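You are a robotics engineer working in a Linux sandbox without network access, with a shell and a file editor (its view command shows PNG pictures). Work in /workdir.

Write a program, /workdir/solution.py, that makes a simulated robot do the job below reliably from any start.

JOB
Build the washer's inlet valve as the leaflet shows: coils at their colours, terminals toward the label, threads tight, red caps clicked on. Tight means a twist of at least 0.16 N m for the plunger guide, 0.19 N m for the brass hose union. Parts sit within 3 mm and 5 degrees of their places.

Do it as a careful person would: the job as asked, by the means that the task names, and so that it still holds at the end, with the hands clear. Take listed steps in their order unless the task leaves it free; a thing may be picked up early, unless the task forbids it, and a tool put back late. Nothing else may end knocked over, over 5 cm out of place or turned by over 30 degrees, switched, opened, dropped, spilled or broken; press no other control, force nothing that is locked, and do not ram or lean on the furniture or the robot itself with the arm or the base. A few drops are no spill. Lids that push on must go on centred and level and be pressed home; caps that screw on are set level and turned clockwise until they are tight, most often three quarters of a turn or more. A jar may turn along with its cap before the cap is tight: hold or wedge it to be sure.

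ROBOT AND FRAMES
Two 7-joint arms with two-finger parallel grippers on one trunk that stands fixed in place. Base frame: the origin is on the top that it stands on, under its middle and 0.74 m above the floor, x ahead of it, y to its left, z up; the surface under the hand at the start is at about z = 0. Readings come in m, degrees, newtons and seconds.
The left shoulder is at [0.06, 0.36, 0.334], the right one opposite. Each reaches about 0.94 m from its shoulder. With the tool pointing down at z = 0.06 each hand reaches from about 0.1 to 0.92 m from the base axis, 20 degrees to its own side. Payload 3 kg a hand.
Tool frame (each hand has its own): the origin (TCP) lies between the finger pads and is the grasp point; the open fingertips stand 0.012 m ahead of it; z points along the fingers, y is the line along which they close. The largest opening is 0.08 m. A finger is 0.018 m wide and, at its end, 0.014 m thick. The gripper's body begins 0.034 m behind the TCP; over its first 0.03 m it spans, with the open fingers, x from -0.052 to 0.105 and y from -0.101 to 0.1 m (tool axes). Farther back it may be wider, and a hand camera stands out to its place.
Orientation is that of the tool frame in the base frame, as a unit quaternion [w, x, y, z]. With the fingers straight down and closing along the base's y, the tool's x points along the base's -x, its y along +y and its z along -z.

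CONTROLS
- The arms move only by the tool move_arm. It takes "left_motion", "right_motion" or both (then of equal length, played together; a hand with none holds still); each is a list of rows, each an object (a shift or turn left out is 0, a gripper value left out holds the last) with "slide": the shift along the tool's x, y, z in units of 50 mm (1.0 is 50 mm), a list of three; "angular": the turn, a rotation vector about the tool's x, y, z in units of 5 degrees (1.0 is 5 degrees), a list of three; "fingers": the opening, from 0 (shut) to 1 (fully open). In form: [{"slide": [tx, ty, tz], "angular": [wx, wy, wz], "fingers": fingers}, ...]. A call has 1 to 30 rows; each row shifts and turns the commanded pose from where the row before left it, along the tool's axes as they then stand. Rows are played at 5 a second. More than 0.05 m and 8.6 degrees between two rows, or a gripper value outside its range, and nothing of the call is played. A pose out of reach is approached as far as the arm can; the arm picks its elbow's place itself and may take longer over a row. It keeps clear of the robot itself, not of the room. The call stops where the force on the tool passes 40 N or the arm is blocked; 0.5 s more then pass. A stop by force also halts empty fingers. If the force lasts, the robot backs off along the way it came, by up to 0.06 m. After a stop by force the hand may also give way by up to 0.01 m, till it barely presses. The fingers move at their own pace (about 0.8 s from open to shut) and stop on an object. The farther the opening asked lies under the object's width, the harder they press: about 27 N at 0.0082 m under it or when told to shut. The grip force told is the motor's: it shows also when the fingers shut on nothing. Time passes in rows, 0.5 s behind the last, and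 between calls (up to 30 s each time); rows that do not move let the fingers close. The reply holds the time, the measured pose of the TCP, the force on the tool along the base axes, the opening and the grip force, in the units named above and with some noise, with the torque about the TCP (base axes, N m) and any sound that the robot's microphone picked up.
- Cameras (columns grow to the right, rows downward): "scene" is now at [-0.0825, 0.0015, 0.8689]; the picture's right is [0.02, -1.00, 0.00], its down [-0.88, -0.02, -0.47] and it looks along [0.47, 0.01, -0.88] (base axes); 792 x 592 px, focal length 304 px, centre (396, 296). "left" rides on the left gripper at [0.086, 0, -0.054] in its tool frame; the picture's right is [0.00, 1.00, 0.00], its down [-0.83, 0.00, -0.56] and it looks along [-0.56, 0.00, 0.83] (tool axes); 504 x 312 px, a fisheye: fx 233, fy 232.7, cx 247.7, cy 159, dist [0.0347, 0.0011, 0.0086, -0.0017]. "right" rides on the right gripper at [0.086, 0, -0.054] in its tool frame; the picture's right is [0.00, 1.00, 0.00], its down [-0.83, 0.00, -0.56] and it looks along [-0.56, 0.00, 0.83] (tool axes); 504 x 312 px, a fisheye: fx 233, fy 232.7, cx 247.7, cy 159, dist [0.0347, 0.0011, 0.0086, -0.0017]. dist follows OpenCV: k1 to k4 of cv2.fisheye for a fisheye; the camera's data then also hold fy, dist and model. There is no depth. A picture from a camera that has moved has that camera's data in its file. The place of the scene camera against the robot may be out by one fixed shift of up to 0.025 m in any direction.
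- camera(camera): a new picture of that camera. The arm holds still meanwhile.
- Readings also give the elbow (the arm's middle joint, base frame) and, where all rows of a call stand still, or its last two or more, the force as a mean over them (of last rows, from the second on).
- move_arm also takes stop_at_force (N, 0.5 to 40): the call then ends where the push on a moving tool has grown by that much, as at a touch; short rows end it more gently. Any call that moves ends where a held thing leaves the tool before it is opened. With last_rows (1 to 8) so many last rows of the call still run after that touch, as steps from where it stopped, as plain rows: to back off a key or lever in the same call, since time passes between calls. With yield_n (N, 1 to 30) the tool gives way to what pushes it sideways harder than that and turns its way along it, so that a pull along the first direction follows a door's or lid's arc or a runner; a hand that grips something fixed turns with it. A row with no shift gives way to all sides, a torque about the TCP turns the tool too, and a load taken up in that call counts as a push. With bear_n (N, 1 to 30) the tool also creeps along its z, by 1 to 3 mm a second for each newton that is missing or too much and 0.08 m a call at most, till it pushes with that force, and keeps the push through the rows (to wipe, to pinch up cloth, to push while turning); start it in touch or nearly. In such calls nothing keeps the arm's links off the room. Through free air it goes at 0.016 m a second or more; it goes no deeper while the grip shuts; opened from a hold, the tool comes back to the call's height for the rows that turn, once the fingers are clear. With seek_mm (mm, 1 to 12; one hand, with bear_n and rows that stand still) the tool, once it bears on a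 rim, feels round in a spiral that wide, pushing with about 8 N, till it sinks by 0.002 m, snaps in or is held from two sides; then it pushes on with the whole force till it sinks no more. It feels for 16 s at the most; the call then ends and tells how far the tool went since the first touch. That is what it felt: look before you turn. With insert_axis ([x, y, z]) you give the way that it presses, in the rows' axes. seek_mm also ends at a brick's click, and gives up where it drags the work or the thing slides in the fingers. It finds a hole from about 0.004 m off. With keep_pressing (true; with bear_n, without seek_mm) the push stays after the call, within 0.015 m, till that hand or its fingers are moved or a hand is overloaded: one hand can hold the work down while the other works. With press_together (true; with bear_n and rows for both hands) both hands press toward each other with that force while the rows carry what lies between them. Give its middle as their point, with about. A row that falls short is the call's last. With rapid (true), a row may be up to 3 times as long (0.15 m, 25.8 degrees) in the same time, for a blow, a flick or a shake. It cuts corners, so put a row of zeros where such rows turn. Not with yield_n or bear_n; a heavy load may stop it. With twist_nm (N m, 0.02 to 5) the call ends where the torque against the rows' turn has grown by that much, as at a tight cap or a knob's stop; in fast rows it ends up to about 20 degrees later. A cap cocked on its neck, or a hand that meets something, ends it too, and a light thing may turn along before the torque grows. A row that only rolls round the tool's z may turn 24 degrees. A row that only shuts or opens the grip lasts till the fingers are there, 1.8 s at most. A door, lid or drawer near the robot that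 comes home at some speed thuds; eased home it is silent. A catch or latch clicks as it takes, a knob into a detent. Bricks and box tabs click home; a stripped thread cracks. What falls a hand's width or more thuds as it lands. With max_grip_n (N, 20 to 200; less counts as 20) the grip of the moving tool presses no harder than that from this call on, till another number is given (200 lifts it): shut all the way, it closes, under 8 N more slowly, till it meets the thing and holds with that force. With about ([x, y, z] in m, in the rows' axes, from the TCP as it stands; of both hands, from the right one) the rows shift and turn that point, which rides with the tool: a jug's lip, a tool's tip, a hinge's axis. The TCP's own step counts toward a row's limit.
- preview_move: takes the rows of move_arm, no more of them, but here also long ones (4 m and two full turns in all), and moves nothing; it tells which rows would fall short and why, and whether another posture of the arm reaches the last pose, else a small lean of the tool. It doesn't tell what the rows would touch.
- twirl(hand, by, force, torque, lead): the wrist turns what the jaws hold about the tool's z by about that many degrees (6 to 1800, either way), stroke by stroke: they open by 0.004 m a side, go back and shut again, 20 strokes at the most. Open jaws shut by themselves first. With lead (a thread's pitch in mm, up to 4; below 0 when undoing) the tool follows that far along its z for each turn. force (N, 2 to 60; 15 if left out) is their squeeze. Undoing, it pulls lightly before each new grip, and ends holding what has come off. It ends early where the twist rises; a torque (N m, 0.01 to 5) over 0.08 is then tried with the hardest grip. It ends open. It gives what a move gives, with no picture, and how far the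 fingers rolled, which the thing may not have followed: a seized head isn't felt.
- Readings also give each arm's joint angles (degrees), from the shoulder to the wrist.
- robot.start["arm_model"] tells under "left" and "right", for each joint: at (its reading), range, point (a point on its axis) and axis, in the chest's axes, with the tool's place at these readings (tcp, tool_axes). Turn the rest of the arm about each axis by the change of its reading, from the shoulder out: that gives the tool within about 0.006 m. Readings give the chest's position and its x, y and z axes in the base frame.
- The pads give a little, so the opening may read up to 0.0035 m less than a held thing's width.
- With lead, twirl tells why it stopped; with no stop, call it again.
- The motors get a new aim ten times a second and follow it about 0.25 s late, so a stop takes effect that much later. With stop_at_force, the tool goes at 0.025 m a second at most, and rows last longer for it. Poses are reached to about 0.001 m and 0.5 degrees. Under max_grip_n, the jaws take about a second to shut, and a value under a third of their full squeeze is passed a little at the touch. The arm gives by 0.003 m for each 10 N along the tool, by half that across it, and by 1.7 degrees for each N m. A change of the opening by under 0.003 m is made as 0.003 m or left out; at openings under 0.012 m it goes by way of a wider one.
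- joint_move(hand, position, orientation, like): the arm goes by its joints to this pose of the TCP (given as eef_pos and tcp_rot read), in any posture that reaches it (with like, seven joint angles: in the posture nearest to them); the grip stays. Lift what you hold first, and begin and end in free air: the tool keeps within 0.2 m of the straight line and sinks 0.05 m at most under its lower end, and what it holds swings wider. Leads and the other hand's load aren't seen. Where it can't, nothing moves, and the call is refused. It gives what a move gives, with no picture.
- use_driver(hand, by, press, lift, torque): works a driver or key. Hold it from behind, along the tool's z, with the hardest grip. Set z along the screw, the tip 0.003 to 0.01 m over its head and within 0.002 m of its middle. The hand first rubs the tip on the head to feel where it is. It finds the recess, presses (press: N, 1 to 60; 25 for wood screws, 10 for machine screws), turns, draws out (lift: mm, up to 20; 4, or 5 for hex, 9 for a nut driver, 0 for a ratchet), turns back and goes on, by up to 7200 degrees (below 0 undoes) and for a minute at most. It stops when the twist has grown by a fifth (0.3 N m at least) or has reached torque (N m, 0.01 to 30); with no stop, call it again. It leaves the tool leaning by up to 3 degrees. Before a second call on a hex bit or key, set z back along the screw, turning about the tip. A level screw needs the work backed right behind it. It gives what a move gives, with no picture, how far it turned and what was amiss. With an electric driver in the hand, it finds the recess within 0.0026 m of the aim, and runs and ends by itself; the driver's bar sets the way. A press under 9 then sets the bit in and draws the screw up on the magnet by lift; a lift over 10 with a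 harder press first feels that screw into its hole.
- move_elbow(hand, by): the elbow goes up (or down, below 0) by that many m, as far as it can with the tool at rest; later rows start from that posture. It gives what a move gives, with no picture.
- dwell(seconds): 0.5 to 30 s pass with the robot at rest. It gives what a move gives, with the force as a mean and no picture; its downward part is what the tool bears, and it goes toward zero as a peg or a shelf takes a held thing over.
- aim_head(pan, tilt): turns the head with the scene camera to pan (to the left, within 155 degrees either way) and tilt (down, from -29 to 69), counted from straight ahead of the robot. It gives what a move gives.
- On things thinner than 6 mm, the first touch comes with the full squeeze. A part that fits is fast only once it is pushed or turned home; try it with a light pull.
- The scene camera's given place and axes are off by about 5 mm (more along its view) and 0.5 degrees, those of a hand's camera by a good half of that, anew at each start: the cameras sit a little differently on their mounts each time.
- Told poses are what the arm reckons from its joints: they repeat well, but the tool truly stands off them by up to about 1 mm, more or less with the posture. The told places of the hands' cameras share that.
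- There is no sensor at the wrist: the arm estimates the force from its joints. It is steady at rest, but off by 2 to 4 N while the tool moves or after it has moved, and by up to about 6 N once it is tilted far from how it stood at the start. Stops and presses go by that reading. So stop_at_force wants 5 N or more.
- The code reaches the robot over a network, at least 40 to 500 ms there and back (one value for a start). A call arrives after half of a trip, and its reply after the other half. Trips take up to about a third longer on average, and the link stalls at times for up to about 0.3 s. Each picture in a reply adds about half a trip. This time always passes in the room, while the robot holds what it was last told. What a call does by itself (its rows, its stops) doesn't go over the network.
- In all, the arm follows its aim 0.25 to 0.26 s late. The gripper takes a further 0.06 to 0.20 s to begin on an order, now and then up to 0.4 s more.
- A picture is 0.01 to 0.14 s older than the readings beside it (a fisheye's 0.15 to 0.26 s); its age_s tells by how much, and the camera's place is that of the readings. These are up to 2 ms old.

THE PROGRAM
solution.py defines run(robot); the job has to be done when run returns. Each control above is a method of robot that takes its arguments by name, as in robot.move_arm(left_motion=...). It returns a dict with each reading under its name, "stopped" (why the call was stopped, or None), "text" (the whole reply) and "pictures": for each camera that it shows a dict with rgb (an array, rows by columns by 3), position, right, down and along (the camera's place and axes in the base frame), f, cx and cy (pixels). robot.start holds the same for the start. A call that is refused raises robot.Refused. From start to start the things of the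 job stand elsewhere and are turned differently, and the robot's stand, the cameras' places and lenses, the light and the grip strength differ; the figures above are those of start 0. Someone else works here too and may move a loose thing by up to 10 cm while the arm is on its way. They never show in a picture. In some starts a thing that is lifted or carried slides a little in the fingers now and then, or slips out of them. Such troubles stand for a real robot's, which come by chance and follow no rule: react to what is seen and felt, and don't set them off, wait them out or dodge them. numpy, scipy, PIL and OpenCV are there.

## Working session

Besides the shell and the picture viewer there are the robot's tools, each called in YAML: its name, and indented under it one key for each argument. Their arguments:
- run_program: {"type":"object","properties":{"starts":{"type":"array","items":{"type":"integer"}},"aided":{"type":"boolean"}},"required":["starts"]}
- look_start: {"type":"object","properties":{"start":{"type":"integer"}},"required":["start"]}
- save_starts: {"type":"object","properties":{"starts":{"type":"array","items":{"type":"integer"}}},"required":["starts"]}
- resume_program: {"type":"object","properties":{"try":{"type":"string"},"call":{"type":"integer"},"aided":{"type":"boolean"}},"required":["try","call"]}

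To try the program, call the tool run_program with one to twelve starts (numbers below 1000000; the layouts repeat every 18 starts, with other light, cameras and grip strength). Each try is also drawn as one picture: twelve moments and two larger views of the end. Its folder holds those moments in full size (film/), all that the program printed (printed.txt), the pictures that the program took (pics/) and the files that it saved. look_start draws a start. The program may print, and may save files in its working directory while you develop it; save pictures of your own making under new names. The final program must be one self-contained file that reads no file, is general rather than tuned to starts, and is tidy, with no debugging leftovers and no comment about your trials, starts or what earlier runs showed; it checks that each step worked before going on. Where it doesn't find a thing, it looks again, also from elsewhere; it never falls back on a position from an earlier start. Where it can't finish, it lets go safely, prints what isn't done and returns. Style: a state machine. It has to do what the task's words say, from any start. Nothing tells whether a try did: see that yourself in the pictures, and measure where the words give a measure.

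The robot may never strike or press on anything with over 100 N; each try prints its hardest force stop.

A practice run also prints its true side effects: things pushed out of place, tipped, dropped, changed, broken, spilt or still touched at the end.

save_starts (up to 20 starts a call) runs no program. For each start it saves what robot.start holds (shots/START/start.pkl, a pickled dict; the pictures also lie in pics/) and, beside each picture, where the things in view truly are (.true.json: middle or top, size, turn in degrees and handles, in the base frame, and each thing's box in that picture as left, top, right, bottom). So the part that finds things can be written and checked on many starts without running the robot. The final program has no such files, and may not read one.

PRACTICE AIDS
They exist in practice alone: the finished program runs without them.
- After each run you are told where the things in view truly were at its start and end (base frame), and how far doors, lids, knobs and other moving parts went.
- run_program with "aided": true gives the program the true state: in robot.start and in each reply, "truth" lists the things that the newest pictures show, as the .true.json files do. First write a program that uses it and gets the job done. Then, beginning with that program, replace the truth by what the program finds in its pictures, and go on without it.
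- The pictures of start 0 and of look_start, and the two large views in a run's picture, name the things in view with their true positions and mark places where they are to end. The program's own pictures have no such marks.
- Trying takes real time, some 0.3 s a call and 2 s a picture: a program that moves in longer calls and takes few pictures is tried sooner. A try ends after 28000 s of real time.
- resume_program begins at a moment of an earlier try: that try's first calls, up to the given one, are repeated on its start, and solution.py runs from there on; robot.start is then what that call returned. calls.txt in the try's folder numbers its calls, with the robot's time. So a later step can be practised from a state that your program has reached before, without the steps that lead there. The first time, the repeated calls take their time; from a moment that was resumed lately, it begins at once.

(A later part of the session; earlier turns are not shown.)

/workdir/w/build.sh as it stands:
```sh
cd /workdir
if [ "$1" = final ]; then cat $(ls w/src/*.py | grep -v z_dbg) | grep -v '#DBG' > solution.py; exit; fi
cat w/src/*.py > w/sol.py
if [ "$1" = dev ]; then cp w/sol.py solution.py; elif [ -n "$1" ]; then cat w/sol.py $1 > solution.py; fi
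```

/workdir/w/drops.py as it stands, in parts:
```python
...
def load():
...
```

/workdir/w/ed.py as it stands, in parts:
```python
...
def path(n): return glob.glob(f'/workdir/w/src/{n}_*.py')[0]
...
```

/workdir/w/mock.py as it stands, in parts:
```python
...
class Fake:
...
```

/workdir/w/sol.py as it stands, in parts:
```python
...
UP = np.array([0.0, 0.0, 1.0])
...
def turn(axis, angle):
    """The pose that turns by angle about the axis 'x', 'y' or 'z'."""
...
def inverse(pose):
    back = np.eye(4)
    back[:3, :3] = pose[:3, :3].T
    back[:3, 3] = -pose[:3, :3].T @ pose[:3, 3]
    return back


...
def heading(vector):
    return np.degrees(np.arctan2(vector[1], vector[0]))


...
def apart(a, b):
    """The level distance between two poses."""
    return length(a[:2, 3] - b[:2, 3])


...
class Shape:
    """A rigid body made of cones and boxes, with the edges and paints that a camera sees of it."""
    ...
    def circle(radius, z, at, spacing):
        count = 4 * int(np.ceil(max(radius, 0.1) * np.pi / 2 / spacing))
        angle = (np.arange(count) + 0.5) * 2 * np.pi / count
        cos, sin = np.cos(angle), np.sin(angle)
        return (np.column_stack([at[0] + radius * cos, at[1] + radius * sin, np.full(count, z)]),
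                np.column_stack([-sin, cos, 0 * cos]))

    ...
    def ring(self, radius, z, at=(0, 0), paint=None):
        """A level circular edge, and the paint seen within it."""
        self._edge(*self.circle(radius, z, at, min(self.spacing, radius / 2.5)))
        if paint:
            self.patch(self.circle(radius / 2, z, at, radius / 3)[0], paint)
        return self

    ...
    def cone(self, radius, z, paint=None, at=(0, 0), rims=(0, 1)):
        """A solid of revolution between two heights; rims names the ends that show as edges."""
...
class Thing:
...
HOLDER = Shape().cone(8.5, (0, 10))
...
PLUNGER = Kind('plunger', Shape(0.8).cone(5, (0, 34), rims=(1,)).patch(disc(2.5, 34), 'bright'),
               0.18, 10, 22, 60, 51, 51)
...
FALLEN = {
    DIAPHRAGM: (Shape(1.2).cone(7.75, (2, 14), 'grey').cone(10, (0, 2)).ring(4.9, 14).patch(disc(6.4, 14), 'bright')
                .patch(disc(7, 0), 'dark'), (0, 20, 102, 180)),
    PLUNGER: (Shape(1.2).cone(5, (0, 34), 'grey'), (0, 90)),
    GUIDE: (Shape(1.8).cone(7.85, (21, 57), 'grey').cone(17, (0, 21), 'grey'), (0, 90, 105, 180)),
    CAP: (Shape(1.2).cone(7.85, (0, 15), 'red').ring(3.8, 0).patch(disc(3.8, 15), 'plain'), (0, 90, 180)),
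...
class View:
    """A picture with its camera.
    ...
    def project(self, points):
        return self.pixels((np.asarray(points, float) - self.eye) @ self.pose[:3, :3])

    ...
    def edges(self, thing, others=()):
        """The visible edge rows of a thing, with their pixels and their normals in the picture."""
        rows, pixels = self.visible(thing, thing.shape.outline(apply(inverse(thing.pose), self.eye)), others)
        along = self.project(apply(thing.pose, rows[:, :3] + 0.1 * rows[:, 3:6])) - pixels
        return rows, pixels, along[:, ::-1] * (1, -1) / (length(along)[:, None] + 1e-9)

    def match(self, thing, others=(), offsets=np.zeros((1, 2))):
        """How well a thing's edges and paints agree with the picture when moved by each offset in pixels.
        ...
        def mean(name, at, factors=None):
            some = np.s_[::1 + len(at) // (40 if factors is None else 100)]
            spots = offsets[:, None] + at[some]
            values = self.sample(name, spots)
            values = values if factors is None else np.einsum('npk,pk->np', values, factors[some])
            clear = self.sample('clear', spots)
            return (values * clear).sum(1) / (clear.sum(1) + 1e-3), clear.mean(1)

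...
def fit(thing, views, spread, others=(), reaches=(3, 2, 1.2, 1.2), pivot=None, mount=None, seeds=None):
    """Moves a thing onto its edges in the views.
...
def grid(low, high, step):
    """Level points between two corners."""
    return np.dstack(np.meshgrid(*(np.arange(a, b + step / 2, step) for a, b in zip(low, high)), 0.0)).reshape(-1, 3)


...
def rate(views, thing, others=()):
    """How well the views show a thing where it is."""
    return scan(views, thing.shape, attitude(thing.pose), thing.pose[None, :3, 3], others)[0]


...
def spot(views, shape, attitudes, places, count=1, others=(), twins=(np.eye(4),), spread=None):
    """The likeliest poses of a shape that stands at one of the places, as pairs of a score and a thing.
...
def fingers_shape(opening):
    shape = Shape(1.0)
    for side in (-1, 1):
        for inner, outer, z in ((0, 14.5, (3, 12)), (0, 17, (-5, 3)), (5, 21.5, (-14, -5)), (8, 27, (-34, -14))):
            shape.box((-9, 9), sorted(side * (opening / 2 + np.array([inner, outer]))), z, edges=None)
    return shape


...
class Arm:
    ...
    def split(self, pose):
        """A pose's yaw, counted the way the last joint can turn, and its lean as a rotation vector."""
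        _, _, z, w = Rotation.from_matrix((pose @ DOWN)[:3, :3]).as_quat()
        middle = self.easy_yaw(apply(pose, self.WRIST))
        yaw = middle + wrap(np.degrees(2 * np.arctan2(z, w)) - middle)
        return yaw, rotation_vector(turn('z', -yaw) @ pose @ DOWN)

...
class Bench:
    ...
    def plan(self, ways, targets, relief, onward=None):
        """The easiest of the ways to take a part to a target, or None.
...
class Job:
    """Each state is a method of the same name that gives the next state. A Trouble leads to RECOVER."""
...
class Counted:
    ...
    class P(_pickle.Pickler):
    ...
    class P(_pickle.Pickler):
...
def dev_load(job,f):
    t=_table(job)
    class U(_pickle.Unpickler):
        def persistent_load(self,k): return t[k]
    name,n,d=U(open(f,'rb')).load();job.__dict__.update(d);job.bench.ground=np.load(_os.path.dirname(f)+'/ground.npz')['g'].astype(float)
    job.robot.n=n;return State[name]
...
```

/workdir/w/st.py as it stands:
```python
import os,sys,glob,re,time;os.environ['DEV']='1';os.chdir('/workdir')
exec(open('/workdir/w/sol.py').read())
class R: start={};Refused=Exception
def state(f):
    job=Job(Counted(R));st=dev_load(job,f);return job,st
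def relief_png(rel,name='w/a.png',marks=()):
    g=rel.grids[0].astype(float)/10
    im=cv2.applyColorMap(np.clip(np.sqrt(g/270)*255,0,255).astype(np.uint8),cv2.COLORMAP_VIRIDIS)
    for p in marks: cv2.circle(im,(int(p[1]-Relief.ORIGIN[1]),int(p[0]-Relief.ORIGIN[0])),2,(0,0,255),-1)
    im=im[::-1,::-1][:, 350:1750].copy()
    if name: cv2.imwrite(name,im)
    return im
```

View /workdir/w/a.png

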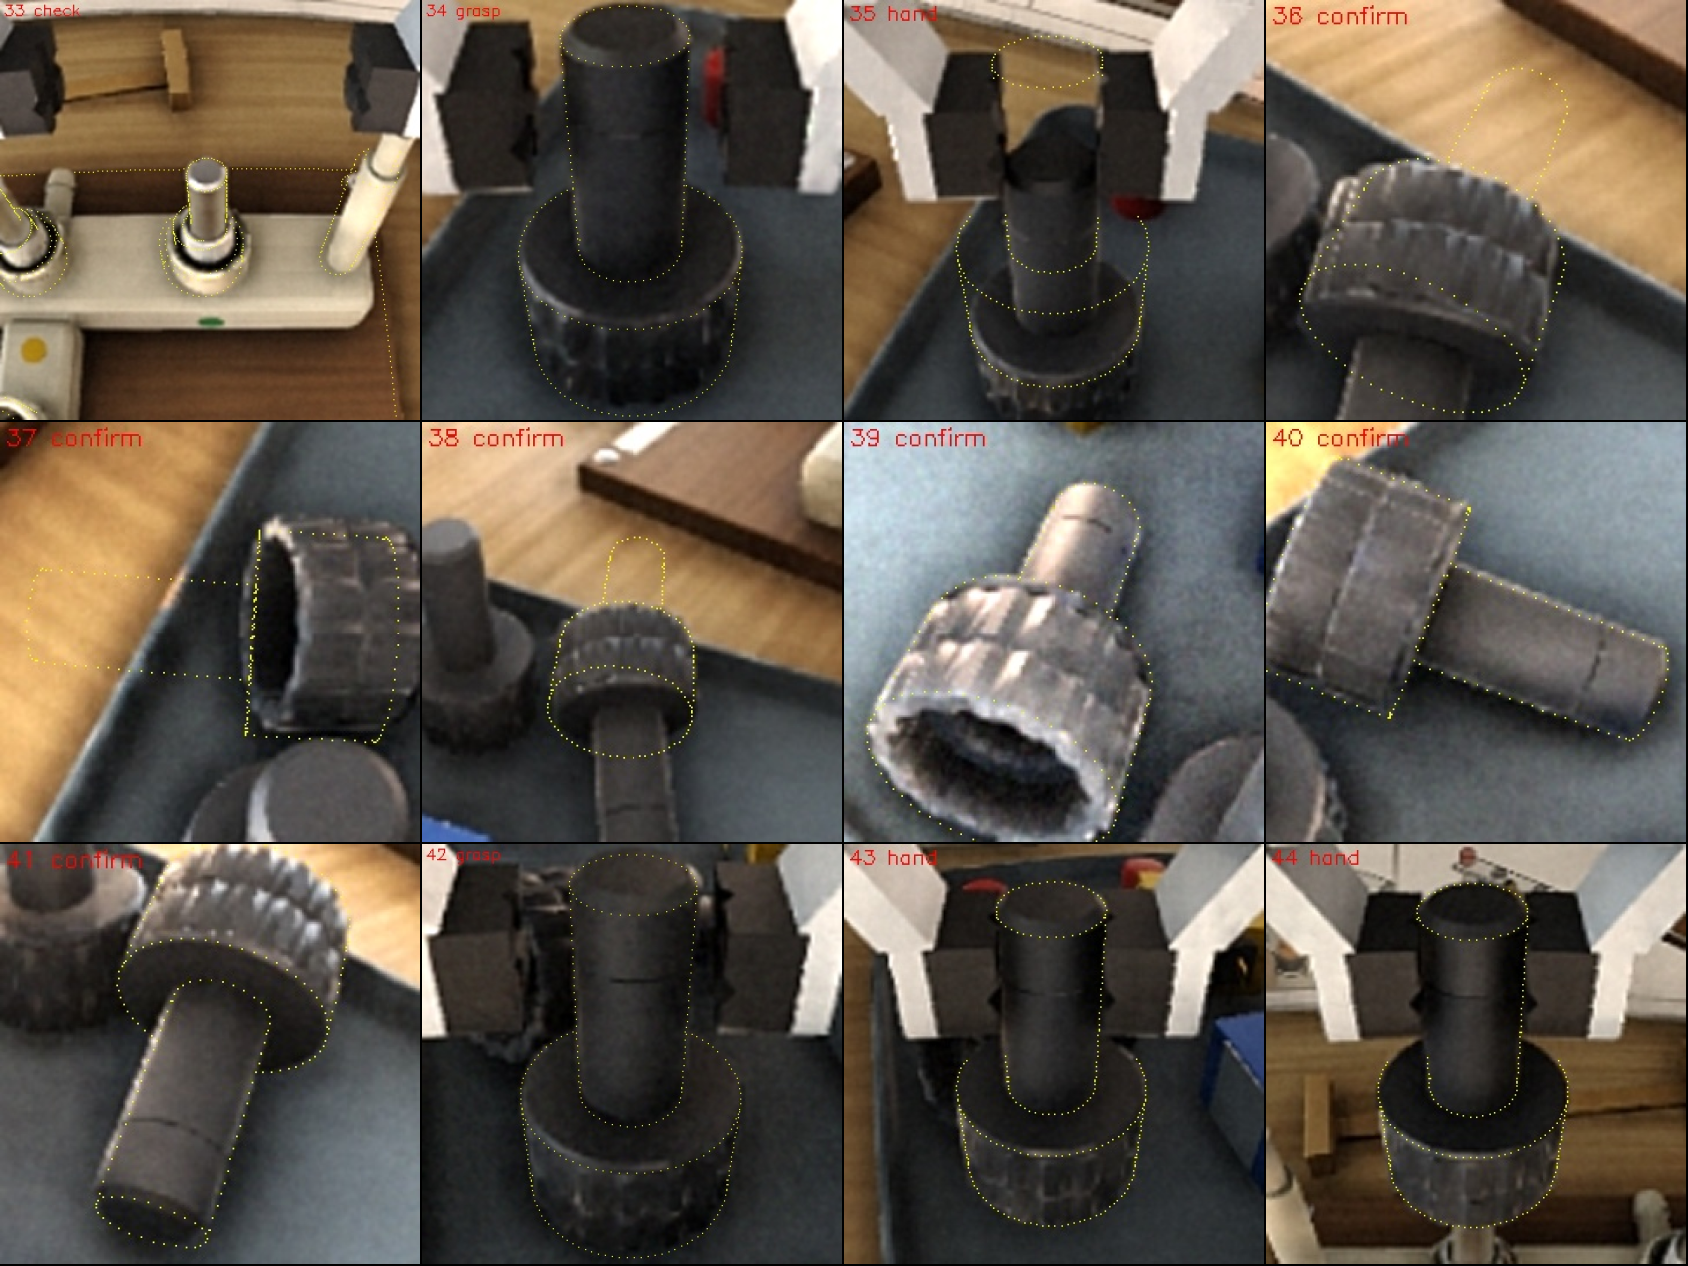

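```bash
cd /workdir; cat w/t38.py | head -40; ls runs/051_start33/pics | head -30 | tr '\n' ' '; cat runs/051_start33/pics/$(ls runs/051_start33/pics | grep json | sed -n 20p); echo; sed -n '230,260p' runs/051_start33/calls.txt | cut -c1-200; ls runs/051_start33 | grep -v dbg_ | tr '\n' ' '; nproc
```

```text
exec(open('/workdir/w/st.py').read())
import json
from PIL import Image
def views_of(run,nums,arms):
    out=[]
    for n in nums:
        f=glob.glob(f'runs/{run}/pics/{n:03d}_*.png')[0];p=json.load(open(f[:-4]+'.json'));p['rgb']=np.array(Image.open(f).convert('RGB'))
        a=[a for a in arms if a.side in f][0];out.append(View(p,a.mount,a.white))
    return out
if __name__=='__main__' and len(sys.argv)>1:
    for r in sys.argv[1:]: print(r,' '.join(os.path.basename(f)[:-4] for f in sorted(glob.glob(f'runs/{r}/pics/*.png'))[:50]));print(sorted(int(f.split('_')[-1][:-4]) for f in glob.glob(f'runs/{r}/st_*')))
000_left.json 000_left.png 000_right.json 000_right.png 000_scene.json 000_scene.png 001_scene.json 001_scene.png 012_right.json 012_right.png 017_right.json 017_right.png 020_right.json 020_right.png 024_right.json 024_right.png 028_right.json 028_right.png 032_right.json 032_right.png 036_right.json 036_right.png 040_right.json 040_right.png 046_right.json 046_right.png 050_right.json 050_right.png 053_right.json 053_right.png {"position": [0.4469, -0.6096, 0.0813], "right": [-0.9996, 0.0295, 0.003], "down": [0.0261, 0.8278, 0.5604], "along": [0.0141, 0.5603, -0.8282], "f": 233.0, "cx": 247.7, "cy": 159.0, "fy": 232.7, "dist": [0.0347, 0.0011, 0.0086, -0.0017], "model": "fisheye", "age_s": 0.237}
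230 568.9 s move_arm
231 571.2 s move_arm
232 572.5 s move_arm
233 572.6 s camera
234 574.3 s preview_move
235 574.6 s preview_move
236 579.1 s move_arm
237 580.2 s move_arm
238 580.3 s camera
239 581.8 s move_arm
240 583.0 s move_arm
241 585.5 s move_arm
242 585.7 s camera
243 587.0 s move_arm
244 588.6 s move_arm
245 588.8 s camera
246 589.2 s preview_move
247 592.9 s move_arm
248 593.0 s camera
249 595.3 s move_arm
250 597.2 s move_arm
251 601.1 s move_arm
252 602.6 s move_arm
253 605.0 s move_arm
254 606.3 s move_arm
255 606.5 s camera
256 607.8 s preview_move
257 608.0 s preview_move
258 611.5 s move_arm
259 612.8 s move_arm
260 613.0 s camera
calls.txt film film.png ground.npz log.txt pics printed.txt solution.py st_116.pkl st_132.pkl st_133.pkl st_152.pkl st_162.pkl st_181.pkl st_191.pkl st_211.pkl st_233.pkl st_255.pkl st_289.pkl st_290.pkl st_310.pkl st_332.pkl st_342.pkl st_382.pkl st_419.pkl st_437.pkl st_468.pkl st_50.pkl st_506.pkl st_546.pkl st_566.pkl st_603.pkl st_611.pkl st_612.pkl st_621.pkl st_622.pkl st_630.pkl st_631.pkl st_632.pkl st_69.pkl st_94.pkl 2
```

```bash
cd /workdir; cat w/st.py; cat > w/ds.py <<'E'
# dataset of pick sequences: python3 w/ds.py builds w/ds.pkl
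exec(open('/workdir/w/st.py').read())
import json,pickle,re
from PIL import Image
def pic(f):
    p=json.load(open(f[:-4]+'.json'));p['rgb']=np.array(Image.open(f).convert('RGB'));return p
if __name__=='__main__':
  out=[]
  for run in sorted(glob.glob('runs/*')):
    r=os.path.basename(run)
    if int(r[:3])<40 or not os.path.exists(run+'/log.txt') or not os.path.exists(run+'/ground.npz'): continue
    sts=sorted(int(f.split('_')[-1][:-4]) for f in glob.glob(run+'/st_*'))
    pics={int(os.path.basename(f)[:3] if os.path.basename(f)[3]=='_' else os.path.basename(f)[:4]):f for f in glob.glob(run+'/pics/*.png')}
    log=open(run+'/log.txt').read().split('\n== ')[1:]
    cams={}
    jobs={}
    for n in sts:
        try:
            j=Job(Fake());dev_load(j,f'{run}/st_{n}.pkl');jobs[n]=j
        except Exception as e: continue
        a=j.arm
        if a and n in pics and a.side in pics[n] and a.side not in cams: cams[a.side]=inverse(a.pose)@View(pic(pics[n])).told
    for blk in log:
        n=int(re.match(r'\[(\d+)\]',blk).group(1))
        later=[m for m in sts if m>n and m in jobs]
        if not later or '   in hand' not in blk: continue
        j=jobs[later[0]];a=j.plan.arm
        if a.side not in cams: continue
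        nums=[k for k in sorted(pics) if n<k<=later[0]]
        if 'calibrated' in blk.split('   locate')[0]: nums=nums[5:]
        hands=re.findall(r'   in hand ([\d.]+) ([\d.]+) \[(.*?)\] ([\d.]+)',blk)
        nums=nums[:2+len(hands)]
        out.append(dict(run=r,n=n,kind=j.plan.part.kind.name,files=[pics[k] for k in nums],cam=cams[a.side],mount=a.mount,white=a.white,origin=j.origin,grip=j.plan.grip,
            opening=[80 if j.plan.part.kind.sides else 50,j.plan.opening]+[float(h[3]) for h in hands],hands=hands,upright='lean 0>0' in blk,valve=a.valve,
            holders=[s.pose for s in j.bench.stands if s.shape is HOLDER],check=pics.get(later[0]),target=j.plan.target))
  pickle.dump(out,open('w/ds.pkl','wb'));print(len(out),collections.Counter(d['kind'] for d in out))
def dviews(d):
    vs=[]
    for f,o in zip(d['files'],d['opening']):
        p=pic(f);tool=View(p).told@inverse(d['cam']);v=View(p,d['mount'],d['white'],[Thing(fingers_shape(o),tool)]);v.tool=tool;vs.append(v)
    return vs
KINDS={k.name:k for k in FALLEN}
E
sed -n 1,20p w/mock.py
```

```text
import os,sys,glob,re,time;os.environ['DEV']='1';os.chdir('/workdir')
exec(open('/workdir/w/sol.py').read())
class R: start={};Refused=Exception
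def state(f):
    job=Job(Counted(R));st=dev_load(job,f);return job,st
def relief_png(rel,name='w/a.png',marks=()):
    g=rel.grids[0].astype(float)/10
    im=cv2.applyColorMap(np.clip(np.sqrt(g/270)*255,0,255).astype(np.uint8),cv2.COLORMAP_VIRIDIS)
    for p in marks: cv2.circle(im,(int(p[1]-Relief.ORIGIN[1]),int(p[0]-Relief.ORIGIN[0])),2,(0,0,255),-1)
    im=im[::-1,::-1][:, 350:1750].copy()
    if name: cv2.imwrite(name,im)
    return im
exec(open('/workdir/w/st.py').read())
import faulthandler;faulthandler.dump_traceback_later(1000)
import pickle
S=pickle.load(open('shots/4/start.pkl','rb'))
class Fake:
    class Refused(Exception): pass
    def __init__(s): s.start=S;s.r=dict(S);s.r['stopped']=None;s.r['heard']='snap'
    def pose(s,h):
        w,x,y,z=s.r[h+'_tcp_rot'];p=shift(*np.array(s.r[h+'_eef_pos'])*1000);p[:3,:3]=Rotation.from_quat([x,y,z,w]).as_matrix();return p
    def move_arm(s,**k):
        s.r=dict(s.r);s.r['stopped']='the torque grew' if 'twist_nm' in k else None
        for h in('left','right'):
            for row in k.get(h+'_motion',[]):
                assert length(row.get('slide',[0]))<=1.001 and length(row.get('angular',[0]))<=(1.72 if length(row.get('angular',[0,0])[:2])>1e-3 else 4.8),row
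                p=s.pose(h)@nudge([*np.array(row.get('slide',[0,0,0]))*50,*np.array(row.get('angular',[0,0,0]))*5])
                s.r[h+'_eef_pos']=p[:3,3]/1000;x,y,z,w=Rotation.from_matrix(p[:3,:3]).as_quat();s.r[h+'_tcp_rot']=[w,x,y,z]
                if 'fingers' in row:
                    o=row['fingers']*80;W=J.plan.width if J.plan else 0;s.r[h+'_gripper_width']=max(o,W)/1000;s.r[h+'_grasp_force']=20*(o<W)
        return s.r
    def preview_move(s,**k): return {'every row is in reach':1,'text':''}
```

```bash
cd /workdir; bash w/build.sh; sed -i 's/j=Job(Fake());dev_load(j,f.{run}\/st_{n}.pkl.);jobs\[n\]=j/j,_=state(f"{run}\/st_{n}.pkl");j.bench.ground=None;jobs[n]=j/; s/^import json,pickle,re/import json,pickle,re,collections/' w/ds.py; time python3 w/ds.py
cat > w/t41.py <<'E'
__name__='x';exec(open('/workdir/w/ds.py').read())
D=[d for d in pickle.load(open('w/ds.pkl','rb')) if d['kind']=='plunger' and d['upright']]
ims=[]
for d in D[::3][:12]:
    vs=dviews(d)
    for v in vs[:2]:
        c=v.project(d['origin'][:3,3]+17*UP).astype(int);r=45 if v is vs[0] else 60
        im=cv2.getRectSubPix(v.rgb[...,::-1].astype(np.float32),(2*r+1,2*r+1),(float(c[0]),float(c[1])))
        ims.append(cv2.resize(np.clip(im*230/np.percentile(im,99),0,255).astype(np.uint8),(280,280),interpolation=cv2.INTER_CUBIC)[::-1,::-1])
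while len(ims)%6: ims.append(ims[0]*0)
cv2.imwrite('w/a.png',np.vstack([np.hstack(ims[i:i+6]) for i in range(0,len(ims),6)]));print(len(D))
E
python3 w/t41.py
```

```text
Traceback (most recent call last):
  File "/workdir/w/ds.py", line 34, in <module>
    opening=[80 if j.plan.part.kind.sides else 50,j.plan.opening]+[float(h[3]) for h in hands],hands=hands,upright='lean 0>0' in blk,valve=a.valve,
                                                  ^^^^^^^^^^^^^^
  File "<string>", line 1113, in opening
AttributeError: 'Plan' object has no attribute 'width'

real	0m1.504s
user	0m1.307s
sys	0m0.169s
Traceback (most recent call last):
  File "/workdir/w/t41.py", line 2, in <module>
    D=[d for d in pickle.load(open('w/ds.pkl','rb')) if d['kind']=='plunger' and d['upright']]
                              ~~~~^^^^^^^^^^^^^^^^^
FileNotFoundError: [Errno 2] No such file or directory: 'w/ds.pkl'
```

View /workdir/w/a.png

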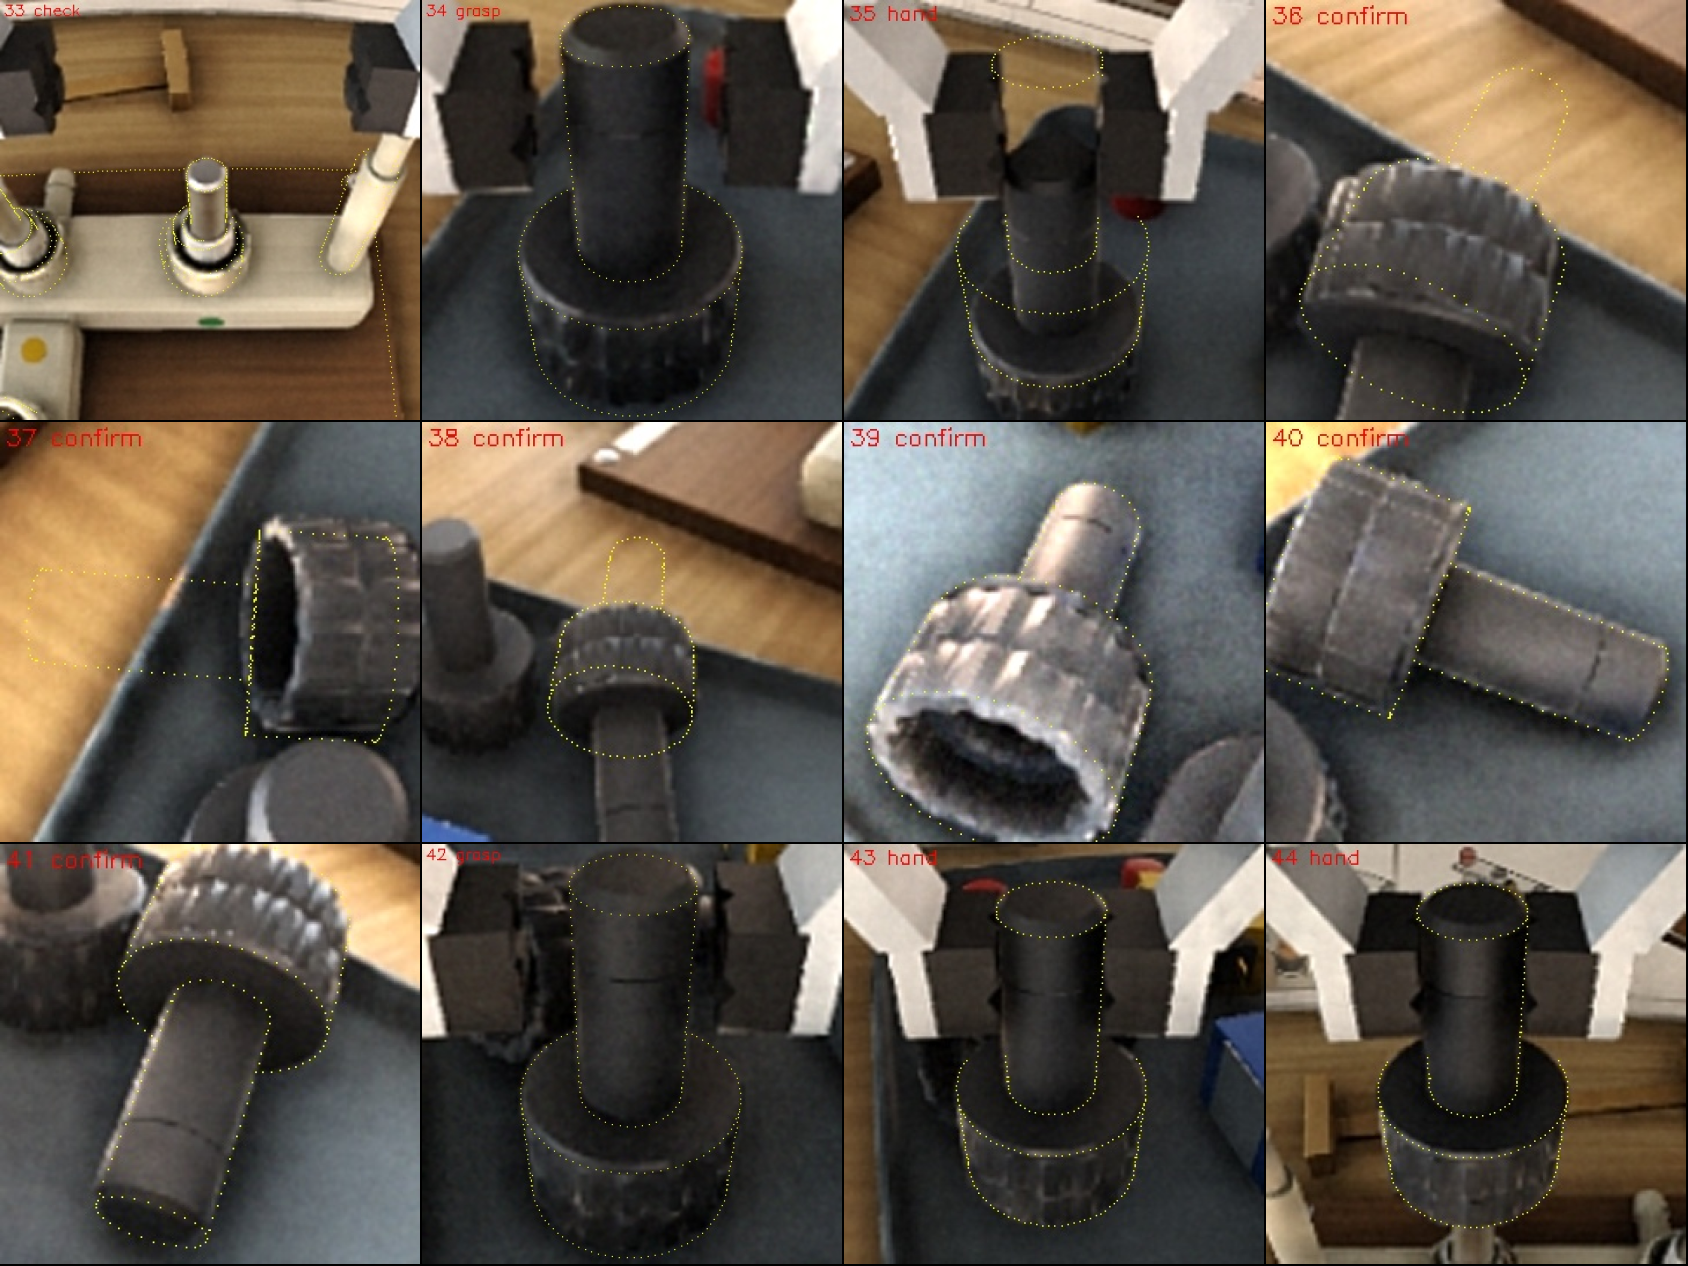

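```bash
cd /workdir; sed -i 's/else 50,j.plan.opening\]/else 50,j.plan.__dict__.get("opening") or j.plan.__dict__.get("width",j.plan.part.kind.width)+2*(j.plan.play+abs(j.plan.aside))]/' w/ds.py; python3 w/ds.py && python3 w/t41.py
```

```text
242 Counter({'diaphragm': 42, 'plunger': 40, 'plunger guide': 38, 'red cap': 26, 'clamp bar': 24, 'green coil': 16, 'flow limiter': 14, 'blue coil': 13, 'yellow coil': 11, 'strainer': 10, 'hose union': 8})
34
```

View /workdir/w/a.png

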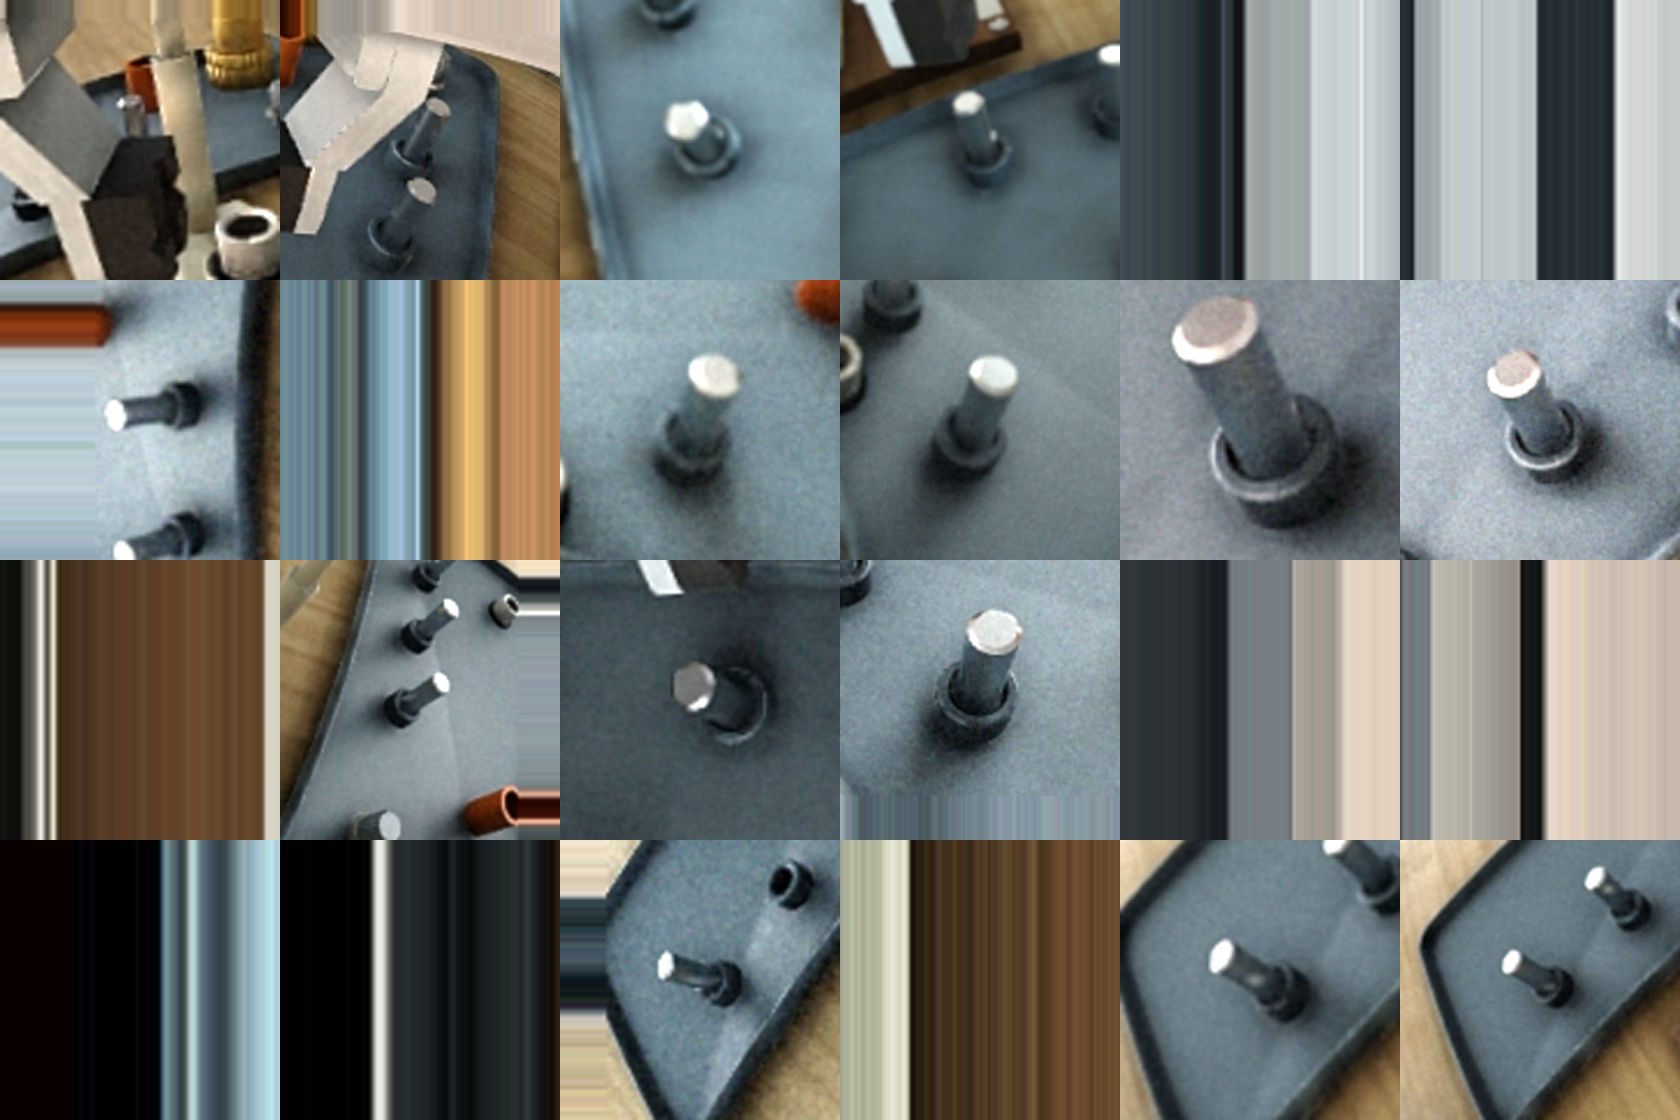

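```bash
cd /workdir; python3 - <<'E'
import re
s=open('w/ds.py').read()
a=s.index('    pics={int(');b=s.index('\n',a)
s=s[:a]+"""    files=sorted((f for f in glob.glob(run+'/pics/*.png') if not os.path.basename(f).startswith('000')),key=lambda f:int(os.path.basename(f).split('_')[0]))
    calls=[int(l.split()[0]) for l in open(run+'/calls.txt') if l.split()[-1]=='camera']
    if len(calls)!=len(files): print(r,len(calls),len(files));continue
    pics=dict(zip(calls,files))"""+s[b:]
open('w/ds.py','w').write(s)
E
python3 w/ds.py && python3 w/t41.py
```

```text
041_start21 7702 159
047_start0 37 1
048_start0 74 38
257 Counter({'diaphragm': 45, 'plunger': 43, 'plunger guide': 40, 'red cap': 32, 'clamp bar': 25, 'green coil': 16, 'flow limiter': 15, 'blue coil': 13, 'yellow coil': 10, 'strainer': 10, 'hose union': 8})
40
```

View /workdir/w/a.png

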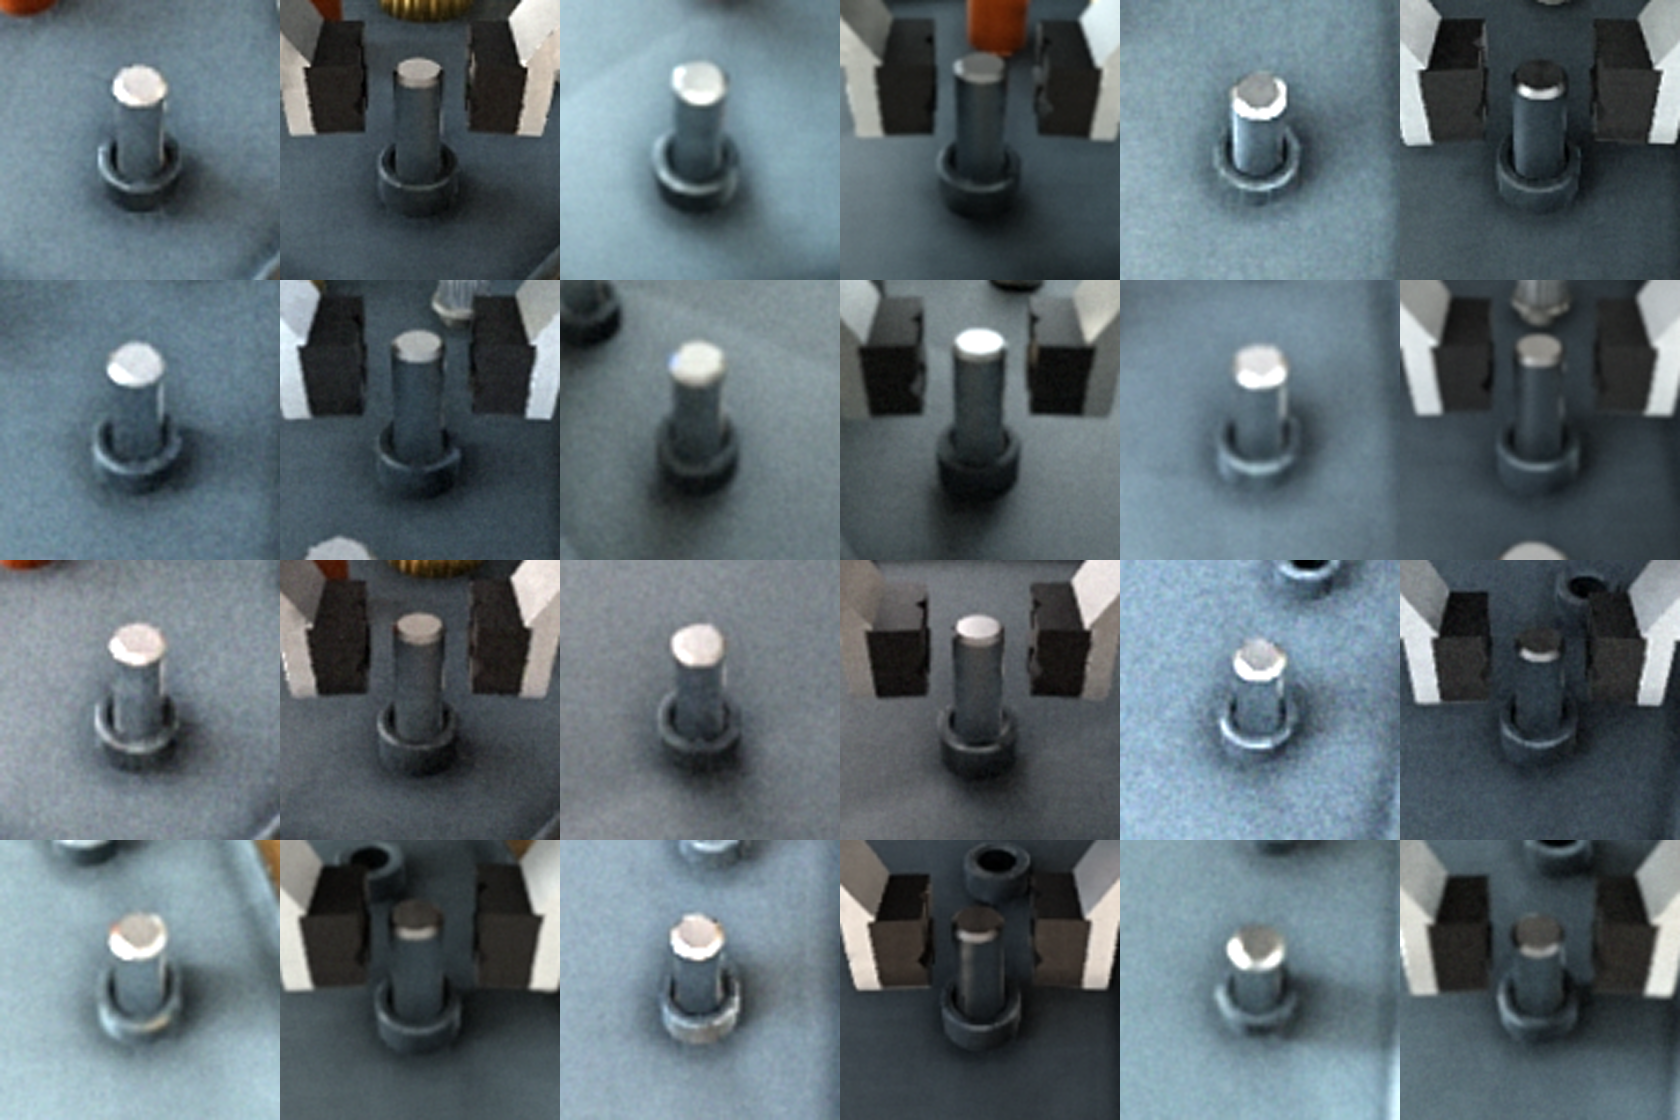

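```bash
cd /workdir; cat > w/t42.py <<'E'
__name__='x';exec(open('/workdir/w/ds.py').read())
D=[d for d in pickle.load(open('w/ds.pkl','rb')) if d['kind']=='plunger' and d['upright'] and d['holders'] and min(apart(h,d['origin']) for h in d['holders'])<5]
for d in D: d['v']=dviews(d);d['h']=min(d['holders'],key=lambda h:apart(h,d['origin']))
def mk(ri=4,zc=32.7,R=8.2,zh=9.5,r=5.8,top=34,rp=5,holder=True):
    s=Shape(0.8).cone(rp,(0,zc),rims=(1,)).cone((rp,ri),(zc,top),rims=(1,))
    if holder: s.cone(R,(0,zh),rims=(1,)).ring(r,zh)
    return s
def go(s):
    sc=[];P=[]
    for d in D:
        t=Thing(s,d['h'].copy());fit(t,d['v'][:2],[1.5,1.5,0.7,0,0,0],(),(2.5,1.5,1.2));sc.append([rate([v],t) for v in d['v'][:2]]);P.append(t.pose)
    return np.mean(sc,0),P
if len(sys.argv)>1:
  p=dict(ri=4,zc=32.7,R=8.2,zh=9.5,r=5.8,rp=5);best=go(mk(**p))[0].sum()
  for it in range(2):
    for k in p:
        for dlt in (0.3,-0.3):
            while True:
                q={**p,k:round(p[k]+dlt,2)};v=go(mk(**q))[0].sum()
                if v>best+1e-3: best,p=v,q
                else: break
    print(p,round(best,3))
E
time python3 w/t42.py 1
```

```text
{'ri': 5.2, 'zc': 33.0, 'R': 9.1, 'zh': 9.2, 'r': 7.0, 'rp': 5} 1.169
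{'ri': 5.5, 'zc': 33.0, 'R': 9.1, 'zh': 9.2, 'r': 7.3, 'rp': 5} 1.177
real	0m28.385s
user	0m27.047s
sys	0m0.708s
```

```bash
cd /workdir; cat > w/t43.py <<'E'
import sys;A=sys.argv[1:];sys.argv=sys.argv[:1];exec(open('/workdir/w/t42.py').read())
s=mk(**eval(f'dict({A[0]})'))
sc,P=go(s);print(sc)
ims=[]
for d,p in list(zip(D,P))[::4][:9]:
    for v in d['v'][:2]:
        t=Thing(s,p);c=v.project(t.middle).astype(int);r=22 if v is d['v'][0] else 38;k=280/(2*r+1)
        im=cv2.getRectSubPix(v.rgb[...,::-1].astype(np.float32),(2*r+1,2*r+1),(float(c[0]),float(c[1])))
        im=cv2.resize(np.clip((im/np.percentile(im,99.5))**0.6*240,0,255).astype(np.uint8),(280,280),interpolation=cv2.INTER_CUBIC)
        for q in (v.edges(t,v.covers)[1]-(c-r)+0.5)*k-0.5: cv2.circle(im,(int(round(q[0])),int(round(q[1]))),0,(0,0,255),-1)
        ims.append(im[::-1,::-1])
while len(ims)%6: ims.append(ims[0]*0)
cv2.imwrite('w/a.png',np.vstack([np.hstack(ims[i:i+6]) for i in range(0,len(ims),6)]))
E
python3 w/t43.py "ri=4.1,zc=32.8,R=8.8,zh=9.2,r=6.3"
```

```text
[0.6 0.5]
```

View /workdir/w/a.png

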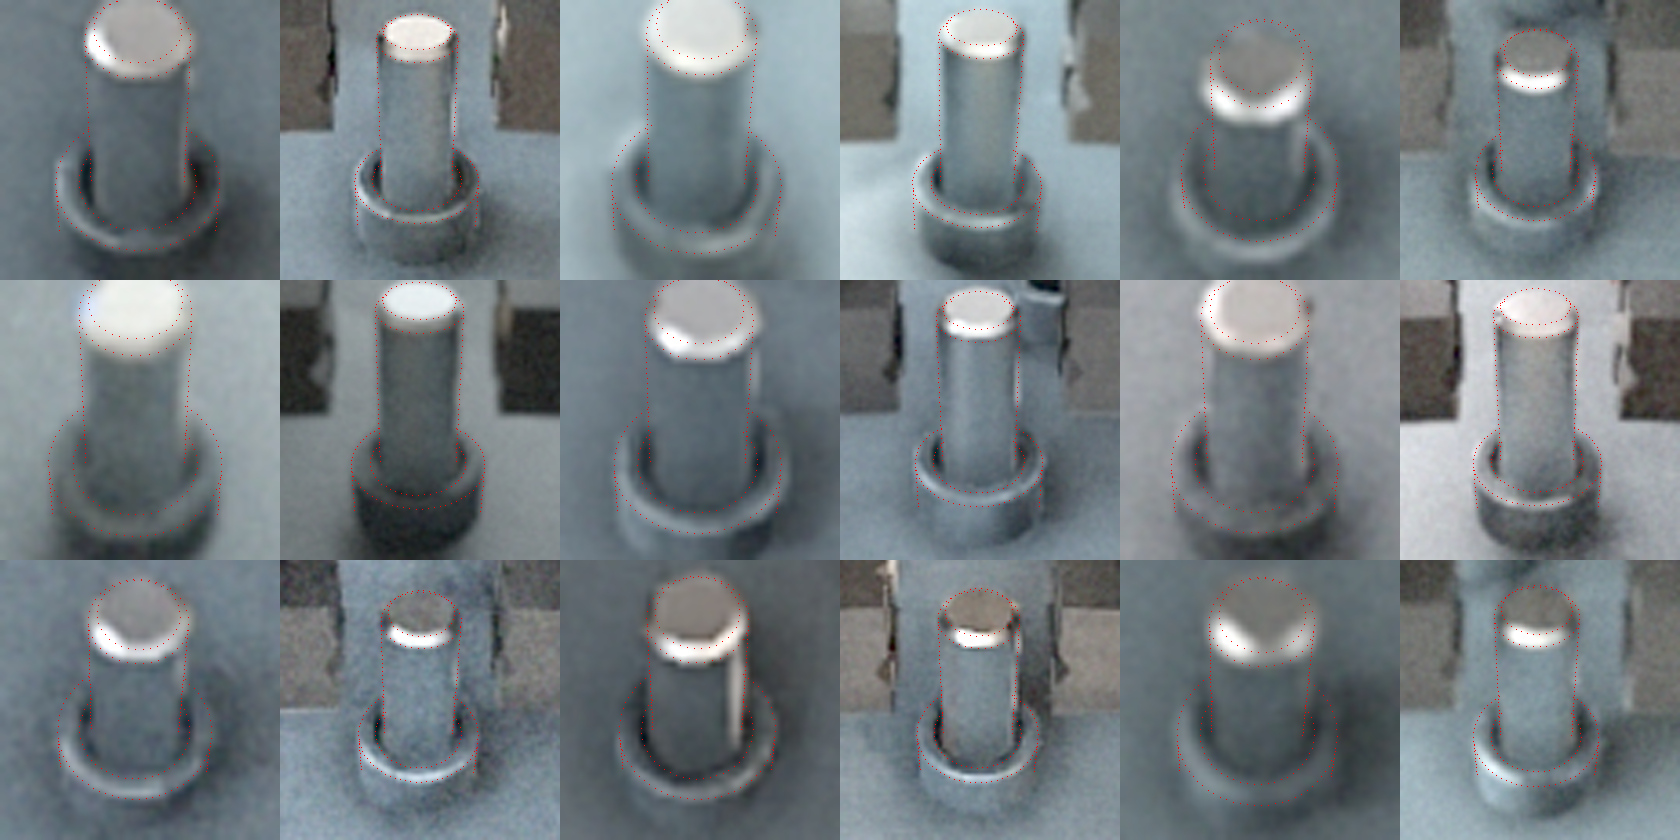

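```bash
cd /workdir; cat > w/t44.py <<'E'
import sys;sys.argv=sys.argv[:1];exec(open('/workdir/w/t42.py').read())
np.set_printoptions(precision=2)
comb=mk(ri=4.1,zc=32.8,R=8.8,zh=9.2,r=6.3);cham=mk(ri=4.1,zc=32.8,holder=False);H=Shape().cone(8.5,(0,10))
ref=go(comb)[1]
def pipe(s,d,occ):
    v=d['v'];others=[Thing(H,d['h'])] if occ else []
    sc,t=spot([v[0]],s,[np.eye(4)],d['h'][:3,3]+grid((-6,-6),(6,6),1),1,others,spread=(1.5,1.5,0,0,0,0))[0]
    a=t.pose;fit(t,v[:2],[1,1,.7,0,0,0],others,(2,1.5,1.2));return sc,a,t.pose
for name,s,occ in(('old',PLUNGER.shape.bare,0),('cham',cham,0),('cham occ',cham,1),('comb',comb,0)):
    E=[]
    for d,r in zip(D,ref):
        sc,a,b=pipe(s,d,occ);R=turn('z',-heading(np.cross(d['v'][1].tool[:3,1],UP)))[:3,:3]
        E.append([sc,*R@(a-r)[:3,3],*R@(b-r)[:3,3]])
    E=np.array(E);print(name,'score min',E[:,0].min().round(2),'mean',E.mean(0),'sd',E.std(0),'max',np.abs(E).max(0))
print(np.array([(r-d['h'])[:3,3] for d,r in zip(D,ref)]).std(0))
E
python3 w/t44.py
```

```text
old score min 0.37 mean [ 0.51 -0.   -0.13 -0.92 -0.06 -0.1  -0.78] sd [0.09 0.79 0.27 0.68 0.82 0.23 0.78] max [0.8  2.96 0.95 1.85 3.24 1.08 1.83]
cham score min 0.34 mean [ 0.51  0.91 -0.15 -0.92  0.58 -0.1  -0.31] sd [0.08 0.75 0.27 0.68 0.73 0.22 0.77] max [0.72 2.12 0.91 1.85 2.26 1.08 2.09]
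cham occ score min 0.31 mean [ 0.53  0.87 -0.13 -0.92  0.6  -0.1  -0.34] sd [0.09 0.75 0.27 0.68 0.74 0.22 0.78] max [0.72 2.19 0.9  1.85 2.26 1.07 2.07]
comb score min 0.4 mean [ 0.56  0.48 -0.12 -0.92 -0.24 -0.09  0.23] sd [0.06 0.85 0.29 0.68 0.77 0.23 0.63] max [0.7  2.95 0.8  1.85 3.01 1.09 2.1 ]
[0.81 0.44 0.68]
```

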